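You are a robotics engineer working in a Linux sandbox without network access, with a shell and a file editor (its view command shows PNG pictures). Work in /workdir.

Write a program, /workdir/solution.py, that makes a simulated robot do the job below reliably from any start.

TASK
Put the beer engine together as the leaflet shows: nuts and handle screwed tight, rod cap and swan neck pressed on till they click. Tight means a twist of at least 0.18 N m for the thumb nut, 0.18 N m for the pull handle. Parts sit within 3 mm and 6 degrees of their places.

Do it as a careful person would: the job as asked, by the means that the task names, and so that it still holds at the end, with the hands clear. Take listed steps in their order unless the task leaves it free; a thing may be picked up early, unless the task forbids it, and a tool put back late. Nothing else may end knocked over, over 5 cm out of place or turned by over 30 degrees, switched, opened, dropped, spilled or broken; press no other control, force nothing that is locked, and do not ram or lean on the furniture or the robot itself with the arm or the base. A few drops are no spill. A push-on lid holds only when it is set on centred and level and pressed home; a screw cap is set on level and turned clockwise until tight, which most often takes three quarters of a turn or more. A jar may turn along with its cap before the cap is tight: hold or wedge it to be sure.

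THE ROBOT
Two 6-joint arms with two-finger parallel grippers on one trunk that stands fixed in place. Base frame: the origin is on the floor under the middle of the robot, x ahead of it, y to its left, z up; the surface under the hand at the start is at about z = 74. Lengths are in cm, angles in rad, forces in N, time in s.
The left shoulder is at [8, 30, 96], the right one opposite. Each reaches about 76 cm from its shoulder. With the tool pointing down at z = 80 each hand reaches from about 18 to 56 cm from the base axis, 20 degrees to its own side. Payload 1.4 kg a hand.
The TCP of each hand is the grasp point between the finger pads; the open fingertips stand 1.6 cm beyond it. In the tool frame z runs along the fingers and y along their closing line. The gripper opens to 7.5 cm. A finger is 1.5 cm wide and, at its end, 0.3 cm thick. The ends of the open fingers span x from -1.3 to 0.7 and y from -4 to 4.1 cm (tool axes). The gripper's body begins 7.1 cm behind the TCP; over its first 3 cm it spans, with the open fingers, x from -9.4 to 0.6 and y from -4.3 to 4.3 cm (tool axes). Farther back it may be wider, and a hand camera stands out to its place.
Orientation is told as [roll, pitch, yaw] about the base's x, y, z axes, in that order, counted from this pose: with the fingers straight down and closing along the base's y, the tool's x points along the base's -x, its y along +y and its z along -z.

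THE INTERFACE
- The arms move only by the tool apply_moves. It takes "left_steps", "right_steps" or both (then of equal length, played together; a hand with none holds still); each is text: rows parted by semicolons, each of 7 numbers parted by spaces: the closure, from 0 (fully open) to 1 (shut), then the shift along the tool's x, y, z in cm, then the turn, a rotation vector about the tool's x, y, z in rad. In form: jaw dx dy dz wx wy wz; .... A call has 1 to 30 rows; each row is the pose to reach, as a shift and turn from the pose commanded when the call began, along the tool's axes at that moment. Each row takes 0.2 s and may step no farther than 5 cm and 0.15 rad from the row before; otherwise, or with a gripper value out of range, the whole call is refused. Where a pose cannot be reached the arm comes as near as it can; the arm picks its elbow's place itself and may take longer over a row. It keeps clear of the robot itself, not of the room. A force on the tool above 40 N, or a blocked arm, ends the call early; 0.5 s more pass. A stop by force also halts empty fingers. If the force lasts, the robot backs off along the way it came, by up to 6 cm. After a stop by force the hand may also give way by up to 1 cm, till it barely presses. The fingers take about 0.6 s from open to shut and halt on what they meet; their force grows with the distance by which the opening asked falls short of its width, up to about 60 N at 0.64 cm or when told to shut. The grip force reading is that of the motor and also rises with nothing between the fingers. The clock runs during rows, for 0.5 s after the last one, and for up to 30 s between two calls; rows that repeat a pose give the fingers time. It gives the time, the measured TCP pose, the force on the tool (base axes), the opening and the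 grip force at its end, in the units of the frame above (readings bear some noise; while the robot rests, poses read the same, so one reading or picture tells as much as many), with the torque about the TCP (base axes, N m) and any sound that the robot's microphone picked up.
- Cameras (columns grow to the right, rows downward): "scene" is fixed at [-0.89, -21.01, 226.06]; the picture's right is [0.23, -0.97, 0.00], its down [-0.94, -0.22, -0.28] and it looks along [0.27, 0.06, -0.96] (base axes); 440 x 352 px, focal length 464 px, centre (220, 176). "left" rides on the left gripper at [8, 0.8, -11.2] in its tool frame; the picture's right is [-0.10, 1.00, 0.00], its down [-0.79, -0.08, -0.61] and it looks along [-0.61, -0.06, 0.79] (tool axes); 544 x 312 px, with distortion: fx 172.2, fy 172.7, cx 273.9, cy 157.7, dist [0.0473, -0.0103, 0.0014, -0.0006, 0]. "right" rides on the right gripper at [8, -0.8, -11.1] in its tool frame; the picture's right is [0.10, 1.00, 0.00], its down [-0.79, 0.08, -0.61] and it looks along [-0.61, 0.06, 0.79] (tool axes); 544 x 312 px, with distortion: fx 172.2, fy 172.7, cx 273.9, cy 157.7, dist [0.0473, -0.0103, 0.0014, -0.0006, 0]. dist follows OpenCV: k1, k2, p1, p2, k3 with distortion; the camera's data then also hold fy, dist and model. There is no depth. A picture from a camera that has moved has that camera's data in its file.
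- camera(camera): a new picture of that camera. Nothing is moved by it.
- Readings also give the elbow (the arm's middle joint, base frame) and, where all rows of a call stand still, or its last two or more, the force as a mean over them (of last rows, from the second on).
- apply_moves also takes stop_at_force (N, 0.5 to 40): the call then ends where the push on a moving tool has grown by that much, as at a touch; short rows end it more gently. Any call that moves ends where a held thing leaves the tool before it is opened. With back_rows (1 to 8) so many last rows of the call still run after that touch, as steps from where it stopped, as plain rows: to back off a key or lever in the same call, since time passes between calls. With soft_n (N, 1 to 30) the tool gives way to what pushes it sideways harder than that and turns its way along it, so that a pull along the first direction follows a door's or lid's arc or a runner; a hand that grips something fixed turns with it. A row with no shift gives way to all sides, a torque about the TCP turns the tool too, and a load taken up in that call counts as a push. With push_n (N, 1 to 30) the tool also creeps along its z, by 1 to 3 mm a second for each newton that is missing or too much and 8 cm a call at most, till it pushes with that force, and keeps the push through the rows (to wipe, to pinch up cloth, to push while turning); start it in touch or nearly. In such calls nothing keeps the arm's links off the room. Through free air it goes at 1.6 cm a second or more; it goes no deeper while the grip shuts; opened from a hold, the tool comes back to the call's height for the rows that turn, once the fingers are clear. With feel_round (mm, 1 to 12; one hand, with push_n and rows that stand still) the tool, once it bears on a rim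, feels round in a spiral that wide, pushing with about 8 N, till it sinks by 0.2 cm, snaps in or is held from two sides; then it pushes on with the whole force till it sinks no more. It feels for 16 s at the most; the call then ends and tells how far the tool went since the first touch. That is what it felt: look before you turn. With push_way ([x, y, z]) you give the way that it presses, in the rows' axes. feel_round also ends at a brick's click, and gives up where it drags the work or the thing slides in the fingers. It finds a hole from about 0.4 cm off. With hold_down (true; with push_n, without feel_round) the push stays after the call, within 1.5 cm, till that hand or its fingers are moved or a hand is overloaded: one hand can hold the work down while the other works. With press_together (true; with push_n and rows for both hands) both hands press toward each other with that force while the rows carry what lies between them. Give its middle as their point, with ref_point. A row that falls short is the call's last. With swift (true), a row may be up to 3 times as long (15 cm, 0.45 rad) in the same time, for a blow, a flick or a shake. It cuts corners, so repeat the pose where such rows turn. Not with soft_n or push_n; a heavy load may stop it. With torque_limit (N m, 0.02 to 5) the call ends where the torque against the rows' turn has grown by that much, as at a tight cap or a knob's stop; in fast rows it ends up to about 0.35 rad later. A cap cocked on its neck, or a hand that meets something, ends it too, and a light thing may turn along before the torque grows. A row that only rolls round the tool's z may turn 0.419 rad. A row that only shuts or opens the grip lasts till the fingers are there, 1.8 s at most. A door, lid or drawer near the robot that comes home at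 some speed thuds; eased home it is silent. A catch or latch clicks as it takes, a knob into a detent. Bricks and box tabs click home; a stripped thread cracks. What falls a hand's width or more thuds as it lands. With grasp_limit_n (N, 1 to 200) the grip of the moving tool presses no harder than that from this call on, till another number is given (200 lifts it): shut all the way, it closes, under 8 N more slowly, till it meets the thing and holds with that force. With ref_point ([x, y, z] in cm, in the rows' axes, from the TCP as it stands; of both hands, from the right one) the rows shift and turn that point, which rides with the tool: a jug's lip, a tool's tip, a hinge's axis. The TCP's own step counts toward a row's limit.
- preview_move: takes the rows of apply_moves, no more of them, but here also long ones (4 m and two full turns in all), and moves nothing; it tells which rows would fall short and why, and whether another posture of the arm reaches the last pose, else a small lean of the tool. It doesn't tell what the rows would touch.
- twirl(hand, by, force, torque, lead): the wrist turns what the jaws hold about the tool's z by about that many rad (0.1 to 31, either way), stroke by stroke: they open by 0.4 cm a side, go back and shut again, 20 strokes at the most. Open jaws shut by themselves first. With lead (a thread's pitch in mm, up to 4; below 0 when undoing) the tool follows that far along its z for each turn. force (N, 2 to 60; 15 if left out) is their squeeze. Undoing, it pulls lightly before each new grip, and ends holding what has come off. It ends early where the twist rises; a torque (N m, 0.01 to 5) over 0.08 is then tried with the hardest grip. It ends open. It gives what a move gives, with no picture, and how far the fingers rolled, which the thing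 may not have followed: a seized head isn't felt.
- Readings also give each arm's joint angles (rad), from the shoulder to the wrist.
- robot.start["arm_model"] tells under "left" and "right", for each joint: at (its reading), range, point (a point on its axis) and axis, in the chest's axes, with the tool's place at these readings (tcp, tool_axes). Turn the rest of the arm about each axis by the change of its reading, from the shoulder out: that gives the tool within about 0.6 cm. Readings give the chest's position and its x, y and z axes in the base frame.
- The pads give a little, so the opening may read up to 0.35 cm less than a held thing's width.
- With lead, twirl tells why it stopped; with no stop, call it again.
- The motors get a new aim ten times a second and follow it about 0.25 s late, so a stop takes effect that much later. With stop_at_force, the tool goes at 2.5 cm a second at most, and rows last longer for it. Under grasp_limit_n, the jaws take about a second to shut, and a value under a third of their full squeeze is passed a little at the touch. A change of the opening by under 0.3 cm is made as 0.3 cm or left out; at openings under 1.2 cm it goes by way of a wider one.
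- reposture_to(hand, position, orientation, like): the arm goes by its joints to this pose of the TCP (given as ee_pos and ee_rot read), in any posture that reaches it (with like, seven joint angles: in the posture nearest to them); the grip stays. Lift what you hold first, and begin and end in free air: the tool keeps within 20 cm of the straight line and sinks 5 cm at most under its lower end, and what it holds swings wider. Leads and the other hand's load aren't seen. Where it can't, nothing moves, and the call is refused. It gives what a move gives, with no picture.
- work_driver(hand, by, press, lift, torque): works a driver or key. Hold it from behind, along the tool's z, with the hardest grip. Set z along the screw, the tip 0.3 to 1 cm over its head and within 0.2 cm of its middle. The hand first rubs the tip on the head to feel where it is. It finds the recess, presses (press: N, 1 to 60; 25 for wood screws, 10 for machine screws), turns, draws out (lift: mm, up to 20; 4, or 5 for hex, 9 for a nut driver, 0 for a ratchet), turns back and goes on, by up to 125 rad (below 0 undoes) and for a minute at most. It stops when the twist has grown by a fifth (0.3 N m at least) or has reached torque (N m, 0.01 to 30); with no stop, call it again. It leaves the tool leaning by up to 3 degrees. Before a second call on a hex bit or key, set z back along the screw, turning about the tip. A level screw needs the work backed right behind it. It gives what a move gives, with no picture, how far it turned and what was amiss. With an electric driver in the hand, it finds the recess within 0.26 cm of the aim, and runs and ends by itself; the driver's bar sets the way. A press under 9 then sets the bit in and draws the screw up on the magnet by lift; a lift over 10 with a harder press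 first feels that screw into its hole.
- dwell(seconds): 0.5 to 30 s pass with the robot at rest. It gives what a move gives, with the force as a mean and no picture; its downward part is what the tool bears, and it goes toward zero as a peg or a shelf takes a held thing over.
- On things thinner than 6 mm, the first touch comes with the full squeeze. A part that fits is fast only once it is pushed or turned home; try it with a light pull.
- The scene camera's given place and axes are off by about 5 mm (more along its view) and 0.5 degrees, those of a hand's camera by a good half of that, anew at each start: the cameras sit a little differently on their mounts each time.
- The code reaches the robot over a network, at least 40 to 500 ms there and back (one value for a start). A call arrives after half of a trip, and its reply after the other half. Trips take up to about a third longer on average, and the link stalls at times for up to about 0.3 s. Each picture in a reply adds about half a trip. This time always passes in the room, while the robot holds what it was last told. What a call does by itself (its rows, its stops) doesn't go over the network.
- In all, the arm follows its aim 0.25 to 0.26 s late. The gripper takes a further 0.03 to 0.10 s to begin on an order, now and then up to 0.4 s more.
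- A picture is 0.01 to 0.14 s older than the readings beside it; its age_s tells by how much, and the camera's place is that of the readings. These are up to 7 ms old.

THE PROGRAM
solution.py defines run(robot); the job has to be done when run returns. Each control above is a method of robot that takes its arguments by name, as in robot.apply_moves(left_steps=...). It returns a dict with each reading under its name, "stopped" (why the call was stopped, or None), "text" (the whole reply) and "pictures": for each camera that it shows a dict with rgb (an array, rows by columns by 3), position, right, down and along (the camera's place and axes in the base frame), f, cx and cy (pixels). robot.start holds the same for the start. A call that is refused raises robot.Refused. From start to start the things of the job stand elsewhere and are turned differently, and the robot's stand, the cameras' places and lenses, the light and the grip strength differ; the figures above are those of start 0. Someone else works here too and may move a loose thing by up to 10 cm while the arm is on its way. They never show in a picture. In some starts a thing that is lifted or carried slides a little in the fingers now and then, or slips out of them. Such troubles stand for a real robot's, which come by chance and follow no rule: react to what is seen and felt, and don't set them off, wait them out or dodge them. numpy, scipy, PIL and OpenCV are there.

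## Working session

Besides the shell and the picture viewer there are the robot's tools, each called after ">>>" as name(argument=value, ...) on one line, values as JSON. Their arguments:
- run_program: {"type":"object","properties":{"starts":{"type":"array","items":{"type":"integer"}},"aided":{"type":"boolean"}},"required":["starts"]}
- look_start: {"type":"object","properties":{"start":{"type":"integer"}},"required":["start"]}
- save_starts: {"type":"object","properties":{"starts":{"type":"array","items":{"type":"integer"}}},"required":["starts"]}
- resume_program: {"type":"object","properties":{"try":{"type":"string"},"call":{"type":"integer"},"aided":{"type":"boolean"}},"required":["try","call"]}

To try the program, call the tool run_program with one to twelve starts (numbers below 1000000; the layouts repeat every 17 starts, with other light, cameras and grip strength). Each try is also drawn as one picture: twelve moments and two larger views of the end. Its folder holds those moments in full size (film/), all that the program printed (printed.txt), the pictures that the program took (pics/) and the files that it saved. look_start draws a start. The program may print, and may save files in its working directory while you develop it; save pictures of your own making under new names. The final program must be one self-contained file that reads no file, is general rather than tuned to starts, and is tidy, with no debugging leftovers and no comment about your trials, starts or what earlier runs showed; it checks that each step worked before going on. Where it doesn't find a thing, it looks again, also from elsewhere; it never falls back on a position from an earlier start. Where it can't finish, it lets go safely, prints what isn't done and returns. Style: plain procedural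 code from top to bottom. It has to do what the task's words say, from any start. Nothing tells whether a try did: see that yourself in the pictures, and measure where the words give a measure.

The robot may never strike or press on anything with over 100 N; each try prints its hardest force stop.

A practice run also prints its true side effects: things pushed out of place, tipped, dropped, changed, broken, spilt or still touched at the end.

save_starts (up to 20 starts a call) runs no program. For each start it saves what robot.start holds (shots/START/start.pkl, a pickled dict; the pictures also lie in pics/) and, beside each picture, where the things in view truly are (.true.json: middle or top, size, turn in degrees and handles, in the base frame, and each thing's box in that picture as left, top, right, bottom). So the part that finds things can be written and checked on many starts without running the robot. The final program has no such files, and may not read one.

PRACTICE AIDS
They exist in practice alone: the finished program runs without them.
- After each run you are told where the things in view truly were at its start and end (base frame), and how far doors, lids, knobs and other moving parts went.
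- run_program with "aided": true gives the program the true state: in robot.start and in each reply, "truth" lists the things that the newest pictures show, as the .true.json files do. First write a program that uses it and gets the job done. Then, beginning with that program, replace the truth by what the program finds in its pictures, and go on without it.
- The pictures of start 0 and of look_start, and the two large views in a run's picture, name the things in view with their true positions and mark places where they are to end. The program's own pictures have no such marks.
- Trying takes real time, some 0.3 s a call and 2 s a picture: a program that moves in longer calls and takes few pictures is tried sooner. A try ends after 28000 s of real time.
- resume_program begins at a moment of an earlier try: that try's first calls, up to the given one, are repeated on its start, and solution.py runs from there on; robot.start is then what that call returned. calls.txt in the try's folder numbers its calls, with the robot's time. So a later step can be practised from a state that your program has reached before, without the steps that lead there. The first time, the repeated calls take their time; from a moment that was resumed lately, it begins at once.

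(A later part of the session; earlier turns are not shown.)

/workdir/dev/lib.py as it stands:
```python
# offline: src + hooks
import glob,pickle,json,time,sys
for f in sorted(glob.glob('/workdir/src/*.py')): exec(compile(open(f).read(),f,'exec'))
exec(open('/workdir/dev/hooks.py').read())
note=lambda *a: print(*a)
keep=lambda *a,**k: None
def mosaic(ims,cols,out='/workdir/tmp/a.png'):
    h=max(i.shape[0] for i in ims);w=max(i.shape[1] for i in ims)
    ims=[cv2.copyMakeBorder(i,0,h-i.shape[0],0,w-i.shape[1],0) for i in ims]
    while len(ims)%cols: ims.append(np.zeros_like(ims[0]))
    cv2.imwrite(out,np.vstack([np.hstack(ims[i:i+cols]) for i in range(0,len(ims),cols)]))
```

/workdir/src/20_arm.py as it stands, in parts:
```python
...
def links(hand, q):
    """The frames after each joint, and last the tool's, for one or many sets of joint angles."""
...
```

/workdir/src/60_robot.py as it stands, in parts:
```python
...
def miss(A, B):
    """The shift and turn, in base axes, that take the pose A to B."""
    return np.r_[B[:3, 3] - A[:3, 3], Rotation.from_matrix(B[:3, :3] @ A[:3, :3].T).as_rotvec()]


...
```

```bash
cd /workdir; cat > tmp/fr.py <<'E'
exec(open('/workdir/dev/lib.py').read())
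M=np.loadtxt('/workdir/runs/020_start2/moves.txt'); m=M[(M[:,1]==0)&(M[:,0]>90)&(M[:,0]<161)]
P=lambda q: links('left',q)[-1]
for r in m:
    a,b,c=P(r[4:10]),P(r[10:16]),P(r[16:22]); e=miss(b,c)
    print(int(r[0]),int(r[3]),'last',(b-a)[:3,3].round(1),'err mm',(10*e[:3]).round(1),'mrad',(1e3*e[3:]).round().astype(int),'dq',(1e3*(r[16:22]-r[10:16])).round().astype(int),r[22:25].round().astype(int))
E
OMP_NUM_THREADS=1 python3 tmp/fr.py | sed 's/  */ /g'
```

```text
92 10 last [-0.1 3.7 -0.1] err mm [-1.8 0.2 1.5] mrad [3 2 2] dq [ 1 -8 6 2 4 1] [-3 -2 1]
94 3 last [-0.1 0.1 -1.6] err mm [ 0.4 -0.7 2.3] mrad [4 1 5] dq [-4 -6 1 2 8 -6] [ 0 -1 0]
96 4 last [ 0.4 -0.1 -0.6] err mm [-0.9 -1. 1.4] mrad [ 3 2 -2] dq [-2 -7 6 2 3 2] [-4 -2 0]
98 3 last [ 0.1 -0. -0.2] err mm [-0.7 -0.9 1.2] mrad [ 5 4 -4] dq [-3 -5 1 7 5 4] [-4 -1 0]
99 1 last [0. 0. 0.] err mm [-0.2 -0.4 1. ] mrad [1 2 0] dq [-1 -2 -1 5 2 0] [ 0 -2 0]
100 3 last [-0. -0. 0.8] err mm [-0.4 -1.2 -1.5] mrad [-2 7 0] dq [-2 4 -4 7 2 -1] [ 3 2 -3]
102 17 last [-0.1 0. -1.3] err mm [-1.6 0.1 0.5] mrad [ 0 6 -6] dq [ 1 -3 -1 10 -6 4] [0 1 1]
106 6 last [ 0. -0. -0.1] err mm [-1.5 -0.1 0. ] mrad [-2 6 0] dq [ 0 -3 2 5 -3 -2] [-1 0 0]
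109 5 last [ 0. -0. -0.1] err mm [-1.1 -0.1 0.5] mrad [1 7 1] dq [-1 -1 -5 13 0 -2] [-1 1 0]
112 6 last [ 0. -0. -0.1] err mm [-0.8 -0.5 0.9] mrad [1 4 0] dq [-2 -2 -3 9 1 -1] [1 0 0]
113 5 last [ 0. -0. -0.1] err mm [-0.8 -0.6 2. ] mrad [3 3 0] dq [-3 -5 -4 12 3 -1] [-4 1 5]
114 1 last [ 0. -0. -0.1] err mm [-0.7 -0.3 2.7] mrad [3 3 0] dq [-2 -6 -5 14 3 0] [-5 2 7]
117 1 last [ 0. -0. 0.3] err mm [-0.6 -0.4 0.5] mrad [0 3 0] dq [-1 -1 -2 6 -1 -1] [-3 0 0]
118 1 last [0. 0. 0.] err mm [ 0.2 -0.2 1. ] mrad [0 3 0] dq [ 0 0 -6 9 -1 -1] [-3 2 0]
119 4 last [-0.5 0.2 0.7] err mm [ 1.2 -0.1 -0.5] mrad [ 1 -6 2] dq [ -1 2 2 -11 4 -1] [ 3 -1 -1]
122 10 last [-1.9 1. 1. ] err mm [ 0.2 -2.7 -0.4] mrad [-2 -2 1] dq [-7 7 -4 -1 0 -9] [ 2 -1 2]
124 2 last [-0.1 0.4 -2.2] err mm [-1.1 -0.8 0.5] mrad [-1 -2 3] dq [ -6 -2 0 5 1 -10] [-1 0 0]
126 4 last [ 0.3 0.2 -0.6] err mm [-1. -0. 1.] mrad [ 1 -3 2] dq [-5 -6 1 6 3 -7] [ 0 -1 2]
128 3 last [ 0.1 0.1 -0.2] err mm [0.3 0.7 1. ] mrad [ 2 -2 5] dq [ 0 -2 -2 6 4 -5] [-1 0 2]
129 1 last [0. 0. 0.] err mm [-0.5 0.1 0.3] mrad [ 4 -1 1] dq [-3 0 -1 4 4 -5] [0 0 0]
130 3 last [-0. -0. 0.8] err mm [-0.5 -0.2 -0.4] mrad [5 0 0] dq [-5 3 -1 3 4 -5] [ 0 0 -1]
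132 13 last [ 0.5 -0.3 -1.4] err mm [-1.3 2. -0.5] mrad [1 4 1] dq [ 4 -3 5 3 -2 3] [0 0 1]
136 6 last [-0. -0. -0.1] err mm [-1.4 -0. -0.1] mrad [ 3 6 -5] dq [-1 1 -3 10 -1 4] [-3 1 -2]
139 5 last [-0. -0. -0.1] err mm [-1.5 0.3 0.6] mrad [6 6 0] dq [-2 0 -5 12 5 0] [0 0 0]
142 5 last [-0. -0. -0.1] err mm [-2. 0.1 -1. ] mrad [4 3 0] dq [-2 -4 9 -1 4 -1] [2 0 0]
145 5 last [-0. -0. -0.2] err mm [-1.5 0.3 0.1] mrad [ 4 -1 1] dq [-2 -6 9 -3 5 -1] [1 1 0]
146 5 last [-0. -0. -0.1] err mm [-2.2 0.7 -0.4] mrad [5 1 1] dq [-2 -7 12 -3 6 0] [-1 -1 0]
147 5 last [-0. 0. -0.2] err mm [-2.3 -0.5 0.3] mrad [ 6 -1 0] dq [-5 -8 10 -2 8 -2] [ 4 -1 0]
148 5 last [-0. -0. -0.1] err mm [-2.1 0.6 -0.2] mrad [5 2 1] dq [-2 -6 9 0 6 -1] [ 1 -1 0]
149 5 last [-0. -0. -0.2] err mm [-2.5 0.6 -0.3] mrad [5 2 1] dq [-2 -7 11 -1 6 -1] [ 1 -1 0]
150 5 last [-0. 0. -0.2] err mm [-2.1 0.6 0.3] mrad [ 6 -1 0] dq [-2 -8 11 -2 7 1] [1 0 0]
151 5 last [-0. 0. -0.1] err mm [-2. 0.1 -0.3] mrad [ 6 -1 0] dq [-3 -7 11 -4 7 0] [ 1 -1 0]
152 5 last [-0. -0. -0.2] err mm [-2. -0.3 0.7] mrad [ 6 -2 -1] dq [-4 -8 10 -2 7 0] [ 2 -1 4]
153 3 last [-0. -0. -0.2] err mm [-2.2 0.1 4.3] mrad [ 5 -3 0] dq [ -3 -14 4 8 7 0] [1 0 9]
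154 3 last [-0. 0. -0.1] err mm [-1.9 -0.4 6.3] mrad [ 0 0 -1] dq [ -2 -14 -4 18 0 -1] [-6 3 11]
155 1 last [-0. -0. -0.1] err mm [-1.5 0.1 7.3] mrad [0 0 1] dq [ -1 -14 -8 22 1 -1] [-3 1 13]
158 1 last [0. 0. 1.] err mm [-1.5 -0.3 -0.4] mrad [ 4 7 -1] dq [-2 1 -2 9 2 0] [-6 2 -2]
159 1 last [0. 0. 0.] err mm [-1.3 0.2 -1.1] mrad [ 3 2 -2] dq [-1 -1 6 -1 2 2] [ 3 -1 -1]
160 4 last [-0.3 0.2 0.8] err mm [-0. -2.1 -0.8] mrad [3 1 0] dq [-6 4 -3 1 5 -3] [ 3 -1 -1]
```

View /workdir/tmp/a.png

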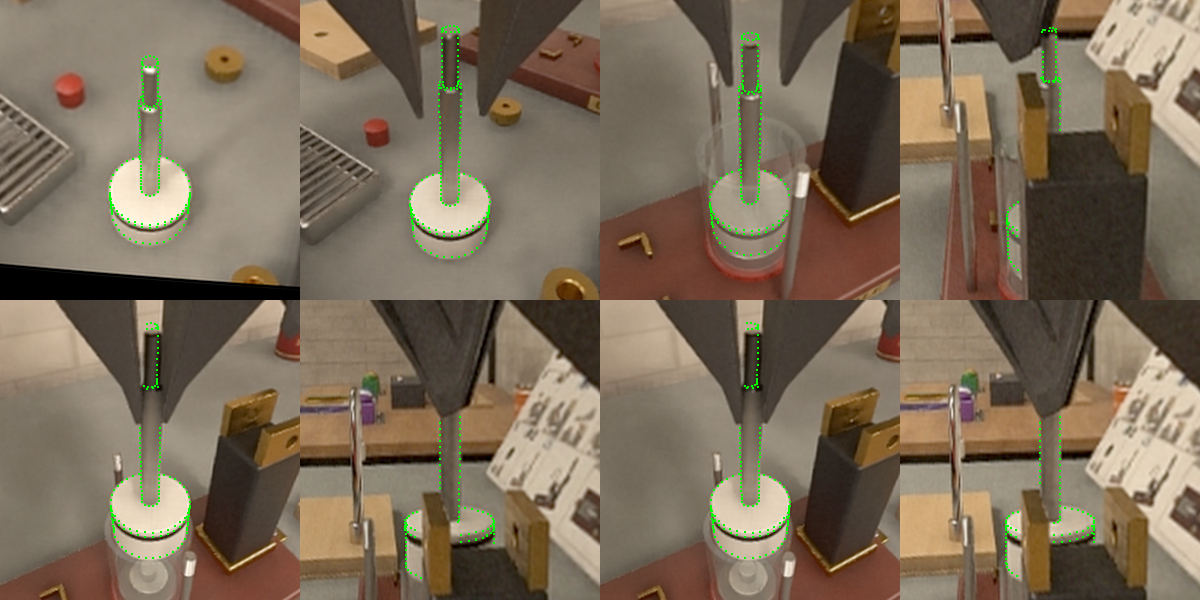

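```bash
cd /workdir && wc -l src/*.py dev/*.py
```

```text
    87 src/00_head.py
   151 src/10_shapes.py
    36 src/20_arm.py
   169 src/30_vision.py
   153 src/40_models.py
   108 src/50_hand.py
   155 src/60_robot.py
   321 src/70_plan.py
    83 src/75_calibrate.py
   126 src/80_handle.py
   100 src/85_seat.py
    32 src/88_steps.py
     8 dev/build.py
    95 dev/cal.py
    45 dev/crude.py
    16 dev/dim_models.py
    43 dev/dims.py
    27 dev/e1.py
    11 dev/ed.py
    38 dev/explib.py
    32 dev/feas.py
   170 dev/hooks.py
    16 dev/kin.py
    29 dev/ld.py
    18 dev/lg.py
    11 dev/lib.py
    33 dev/m_exp.py
    10 dev/m_run.py
    25 dev/off.py
    16 dev/pc.py
    13 dev/sn.py
    59 dev/steps.py
    19 dev/v.py
   153 dev/vision_old.py
  2408 total
```

```bash
cd /workdir && cat src/00_head.py src/10_shapes.py src/20_arm.py
```

```text
"""Assembles the beer engine of the leaflet with two arms and their hand cameras.

Lengths are in cm, poses are 4 x 4 matrices, and "the engine frame" has its origin on the
table under the boss, x toward the post and y away from the name plate.
"""
from types import SimpleNamespace

import cv2
import numpy as np
from scipy.sparse.csgraph import dijkstra
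from scipy.spatial.transform import Rotation

TABLE = 74.0
DEG = np.pi / 180
EX, EY, EZ = np.eye(3)


# ---------------------------------------------------------------- poses

def turn(vector):
    """Rotation matrices of one or many rotation vectors."""
    return Rotation.from_rotvec(vector).as_matrix()


def pose(place=(0, 0, 0), axes=np.eye(3)):
    """One or many poses from places and rotation matrices."""
    place, axes = np.asarray(place, float), np.asarray(axes, float)
    out = np.zeros(np.broadcast_shapes(place.shape[:-1], axes.shape[:-2]) + (4, 4))
    out[..., :3, :3], out[..., :3, 3], out[..., 3, 3] = axes, place, 1
    return out


def shift(x=0.0, y=0.0, z=0.0):
    return pose((x, y, z))


def spin(axis, angle):
    """One or many poses that only turn about an axis through the origin."""
    return pose(axes=turn(np.multiply.outer(angle, axis)))


def inverse(T):
    axes = np.swapaxes(T[..., :3, :3], -1, -2)
    return pose(-(axes @ T[..., :3, 3:])[..., 0], axes)


def carry(T, points):
    """Points (n x 3) taken through one or many poses."""
    return np.asarray(points) @ np.swapaxes(T[..., :3, :3], -1, -2) + T[..., None, :3, 3]


def twist(step):
    """The pose of a shift and a rotation vector, given as six numbers."""
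    step = np.asarray(step, float)
    return pose(step[..., :3], turn(step[..., 3:]))


def untwist(T):
    return np.concatenate([T[..., :3, 3], Rotation.from_matrix(T[..., :3, :3]).as_rotvec()], -1)


def between(A, B, share):
    """Poses on the straight way from A to B."""
    return A @ twist(np.multiply.outer(share, untwist(inverse(A) @ B)))


def unit(v):
    return v / (np.linalg.norm(v, axis=-1, keepdims=True) + 1e-12)


def length(v):
    return np.linalg.norm(v, axis=-1)


def upright_to(direction):
    """The shortest rotation that takes z to the direction."""
    axis = np.cross(EZ, unit(direction))
    angle = np.arctan2(length(axis), unit(direction)[2])
    return turn(angle * (unit(axis) if length(axis) > 1e-9 else EX))


def heading(T):
    return np.arctan2(T[1, 0], T[0, 0])


def wrap(angle):
    return (angle + np.pi) % (2 * np.pi) - np.pi


# ---------------------------------------------------------------- solids

def box(x0, x1, y0, y1, z0, z1, colour, at=np.eye(4)):
    low, high = np.array([x0, y0, z0], float), np.array([x1, y1, z1], float)
    return [SimpleNamespace(round=False, T=at @ pose((low + high) / 2), size=abs(high - low) / 2, bore=0,
                            colour=colour, rims=(1, 1))]


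def disc(radius, z0, z1, colour, at=np.eye(4), bore=0, top=None, rims=(1, 1)):
    """A cylinder, tube or cone along the z of the frame; rims tells which ends show an edge."""
    return [SimpleNamespace(round=True, T=at @ shift(z=(z0 + z1) / 2), bore=bore, colour=colour, rims=rims,
                            size=np.array([radius, radius if top is None else top, (z1 - z0) / 2]))]


def lathe(profile, colour):
    """A smooth body of revolution through (radius, z) pairs."""
    return [solid for (r0, z0), (r1, z1) in zip(profile, profile[1:])
            for solid in disc(r0, z0, z1, colour, top=r1, rims=(0, 0))]


def pipe(points, radius, colour):
    points = np.array(points, float)
    return [solid for a, b in zip(points, points[1:])
            for solid in disc(radius, 0, length(b - a), colour, pose(a, upright_to(b - a)), rims=(0, 0))]


def circle(radius, at, stretch=1.0):
    """The edge of a hole or of an oval, as places and tangents."""
    a = stations(2 * np.pi * radius, 12) * 2 * np.pi
    places = radius * np.stack([np.cos(a), stretch * np.sin(a), 0 * a], 1)
    tangents = unit(np.stack([-np.sin(a), stretch * np.cos(a), 0 * a], 1))
    return np.hstack([carry(at, places), tangents @ at[:3, :3].T])


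def line(a, b):
    a, b = np.array(a, float), np.array(b, float)
    places = a + np.outer(stations(length(b - a), 1), b - a)
    return np.hstack([places, np.tile(unit(b - a), (len(places), 1))])


def stations(span, least):
    """Evenly spread shares of a span, a few millimetres apart."""
    n = max(least, int(round(span / (0.2 + span / 70))))
    return (np.arange(n) + 0.5) / n


def solid_edges(s):
    if s.round:
        return [circle(r, s.T @ shift(z=side * s.size[2]))
                for side, outer, shown in zip((-1, 1), s.size, s.rims) if shown for r in (outer, s.bore) if r]
    corners = np.array([(x, y, z) for x in (-1, 1) for y in (-1, 1) for z in (-1, 1)])
    world = carry(s.T, corners * s.size)
    return [line(world[i], world[j]) for i in range(8) for j in range(i) if i ^ j in (1, 2, 4)]


def solid_flanks(s):
    """Stations along the axis of a round solid: place, axis, radius and taper."""
    share = stations(2 * s.size[2], 1)
    places = carry(s.T, np.outer(2 * share - 1, EZ) * s.size[2])
    radii = s.size[0] + share * (s.size[1] - s.size[0])
    taper = (s.size[1] - s.size[0]) / (2 * s.size[2])
    return np.column_stack([places, np.tile(s.T[:3, 2], (len(share), 1)), radii, 0 * share + taper])


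def shape(solids, marks=(), unseen=()):
    """A body made of solids. Marks are further edges; unseen solids fill space but show no edge."""
    edges = [e for s in solids for e in solid_edges(s)] + list(marks)
    flanks = [solid_flanks(s) for s in solids if s.round]
    every = list(solids) + list(unseen)
    return SimpleNamespace(
        edges=np.vstack(edges + [np.zeros((0, 6))]), flanks=np.vstack(flanks + [np.zeros((0, 8))]),
        T=np.array([s.T for s in every]), size=np.array([s.size for s in every]),
        bore=np.array([s.bore for s in every], float), round=np.array([s.round for s in every]),
        colour=np.array([s.colour for s in every]))


def gather(placed):
    """The solids of several (shape, pose) pairs as one body without edges."""
    body = {k: np.concatenate([getattr(s, k) for s, _ in placed]) for k in ("size", "bore", "round", "colour")}
    return SimpleNamespace(T=np.concatenate([T @ s.T for s, T in placed]), **body)


def subset(body, keep):
    return SimpleNamespace(**{k: getattr(body, k)[keep] for k in ("T", "size", "bore", "round", "colour")})


def distances(body, points):
    """Signed distance of each point (n x 3) from each solid, as solids x n."""
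    q = np.abs((points.astype("f4") - body.T[:, None, :3, 3].astype("f4")) @ body.T[:, :3, :3].astype("f4"))
    size, is_round = body.size.astype("f4")[:, None], body.round[:, None]
    radial = np.hypot(q[..., 0], q[..., 1])
    bore = np.where(body.bore > 0, body.bore, -99).astype("f4")[:, None]
    a = np.where(is_round, radial - size[..., :2].max(-1), q[..., 0] - size[..., 0])
    b = np.where(is_round, bore - radial, q[..., 1] - size[..., 1])
    c = q[..., 2] - size[..., 2]
    outside = np.sqrt(np.maximum(a, 0) ** 2 + np.maximum(b, 0) ** 2 + np.maximum(c, 0) ** 2)
    return outside + np.minimum(np.maximum(np.maximum(a, b), c), 0)


def gaps(body, centres, radii, most=2.5):
    """For each set of balls (sets x balls x 3), the least distance from the solids, up to most."""
    flat = centres.reshape(-1, 3).astype("f4")
    radii = np.broadcast_to(radii, centres.shape[:-1]).ravel().astype("f4")
    least, columns, reach = np.full(len(flat), most, "f4"), flat.T.copy(), radii + np.float32(most)
    half = np.where(body.round[:, None], np.maximum(body.size, body.size[:, [1, 0, 2]]), body.size)
    half, middle = (np.abs(body.T[:, :3, :3]) @ half[..., None])[..., 0].astype("f4"), body.T[:, :3, 3].astype("f4")
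    low, high = (columns - reach).min(1, initial=1e3), (columns + reach).max(1, initial=-1e3)
    for i in np.flatnonzero(np.all((middle + half > low) & (middle - half < high), 1)):
        near = np.flatnonzero(np.abs(columns[2] - middle[i, 2]) - reach < half[i, 2])
        for axis in (1, 0):
            near = near[np.abs(columns[axis, near] - middle[i, axis]) - reach[near] < half[i, axis]]
        if len(near):
            least[near] = np.minimum(least[near], distances(subset(body, [i]), flat[near])[0] - radii[near])
    return least.reshape(centres.shape[:-1]).min(-1)


def first_hits(body, eye, targets, swell=0.0):
    """For each solid, the share of the way from the eye at which each sight line enters it."""
    axes = body.T[:, :3, :3]
    o = ((eye - body.T[:, None, :3, 3]) @ axes).astype("f4")
    d = ((targets - eye) @ axes).astype("f4") + np.float32(1e-7)
    size, is_round = np.maximum(body.size + swell, 1e-3).astype("f4")[:, None], body.round[:, None]
    middle, half = -o / d, size / np.abs(d)
    near, far = middle - half, middle + half
    a = d[..., 0] ** 2 + d[..., 1] ** 2
    closest = -(o[..., 0] * d[..., 0] + o[..., 1] * d[..., 1]) / a
    miss = (o[..., 0] * d[..., 1] - o[..., 1] * d[..., 0]) ** 2 / a
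    outer = np.sqrt(np.maximum(size[..., :2].min(-1) ** 2 - miss, 0) / a)
    inner = np.sqrt(np.maximum(np.maximum(body.bore - swell, 0)[:, None] ** 2 * (body.bore > 0)[:, None] - miss, 0) / a)
    enter = np.maximum(np.where(is_round, closest - outer, np.maximum(near[..., 0], near[..., 1])), near[..., 2])
    leave = np.minimum(np.where(is_round, closest + outer, np.minimum(far[..., 0], far[..., 1])), far[..., 2])
    enter = np.where(np.abs(enter - closest) < inner, closest + inner, enter)
    return np.where((enter < leave) & (enter > 0), enter, np.inf)


def outline(body, eye):
    """Edge and silhouette points of a shape with their tangents, for an eye in the shape's frame."""
    centre, axis, radius, taper = np.split(body.flanks, [3, 6, 7], 1)
    view = eye - centre
    along = np.sum(view * axis, 1, keepdims=True)
    across = view - along * axis
    cos = np.clip((radius + taper * along) / (length(across)[:, None] + 1e-9), -1, 1)
    rows = [body.edges]
    for side in (-1, 1):
        out = cos * unit(across) + side * np.sqrt(1 - cos ** 2) * np.cross(axis, unit(across))
        rows.append(np.hstack([centre + radius * out, unit(axis + taper * out)]))
    real = np.concatenate([np.ones(len(body.edges), bool), np.tile(np.abs(cos[:, 0]) < 0.97, 2)])
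    rows = np.vstack(rows)
    return rows[:, :3], rows[:, 3:], real


# ---------------------------------------------------------------- the arms' kinematics

SIDE = {"left": 1, "right": -1}
UPPER, FORE, WRIST, HAND, CRANK, ELBOW = 26.4, 25.226, 7.4, 16.62, 4.4, 0.24
DOWN = np.diag([-1.0, 1, -1])
JOINT_AXES = (EZ, EY, EY, EY, -EX, EZ)


def joints(hand, T):
    """Joint angles for one or many tool poses, all counted as on the right arm; NaN out of reach."""
    x, y, z = T[..., :3, 0], T[..., :3, 1], T[..., :3, 2]
    wrist = T[..., :3, 3] - CRANK * x - HAND * z - (6, 30 * SIDE[hand], 96)
    swing = np.arctan2(wrist[..., 1], wrist[..., 0])
    outward = np.stack([np.cos(swing), np.sin(swing), 0 * swing], -1)
    dip = np.arctan2(np.sum(z * outward, -1), z[..., 2]) % (2 * np.pi)
    lean = np.arcsin(np.clip(np.sum(z * np.cross(EZ, outward), -1), -1, 1))
    far, high = length(wrist[..., :2]) - 2 - WRIST * np.sin(dip), wrist[..., 2] - WRIST * np.cos(dip)
    cos = (far ** 2 + high ** 2 - UPPER ** 2 - FORE ** 2) / (2 * UPPER * FORE)
    bend = np.arccos(np.where(np.abs(cos) <= 1, cos, np.nan))
    lift = np.arctan2(far, high) - np.arctan2(FORE * np.sin(bend), UPPER + FORE * cos)
    below = outward * np.cos(dip)[..., None] - np.multiply.outer(np.sin(dip), EZ)
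    roll = np.arctan2(-np.sum(y * below, -1), np.sum(x * below, -1))
    return np.stack([swing, lift, bend + ELBOW, dip - lift - bend - ELBOW, lean, roll], -1)


def links(hand, q):
    """The frames after each joint, and last the tool's, for one or many sets of joint angles."""
    forearm = FORE * np.array([-np.sin(ELBOW), 0, np.cos(ELBOW)])
    offsets = [(6, 30 * SIDE[hand], 96), (2, 0, 0), (0, 0, UPPER), forearm, (0, 0, WRIST), (0, 0, 0)]
    frames, T = [], np.eye(4)
    for offset, axis, angle in zip(offsets, JOINT_AXES, np.moveaxis(q, -1, 0)):
        T = T @ pose(offset) @ spin(axis, angle)
        frames.append(T)
    return frames + [T @ shift(CRANK, 0, HAND)]
```

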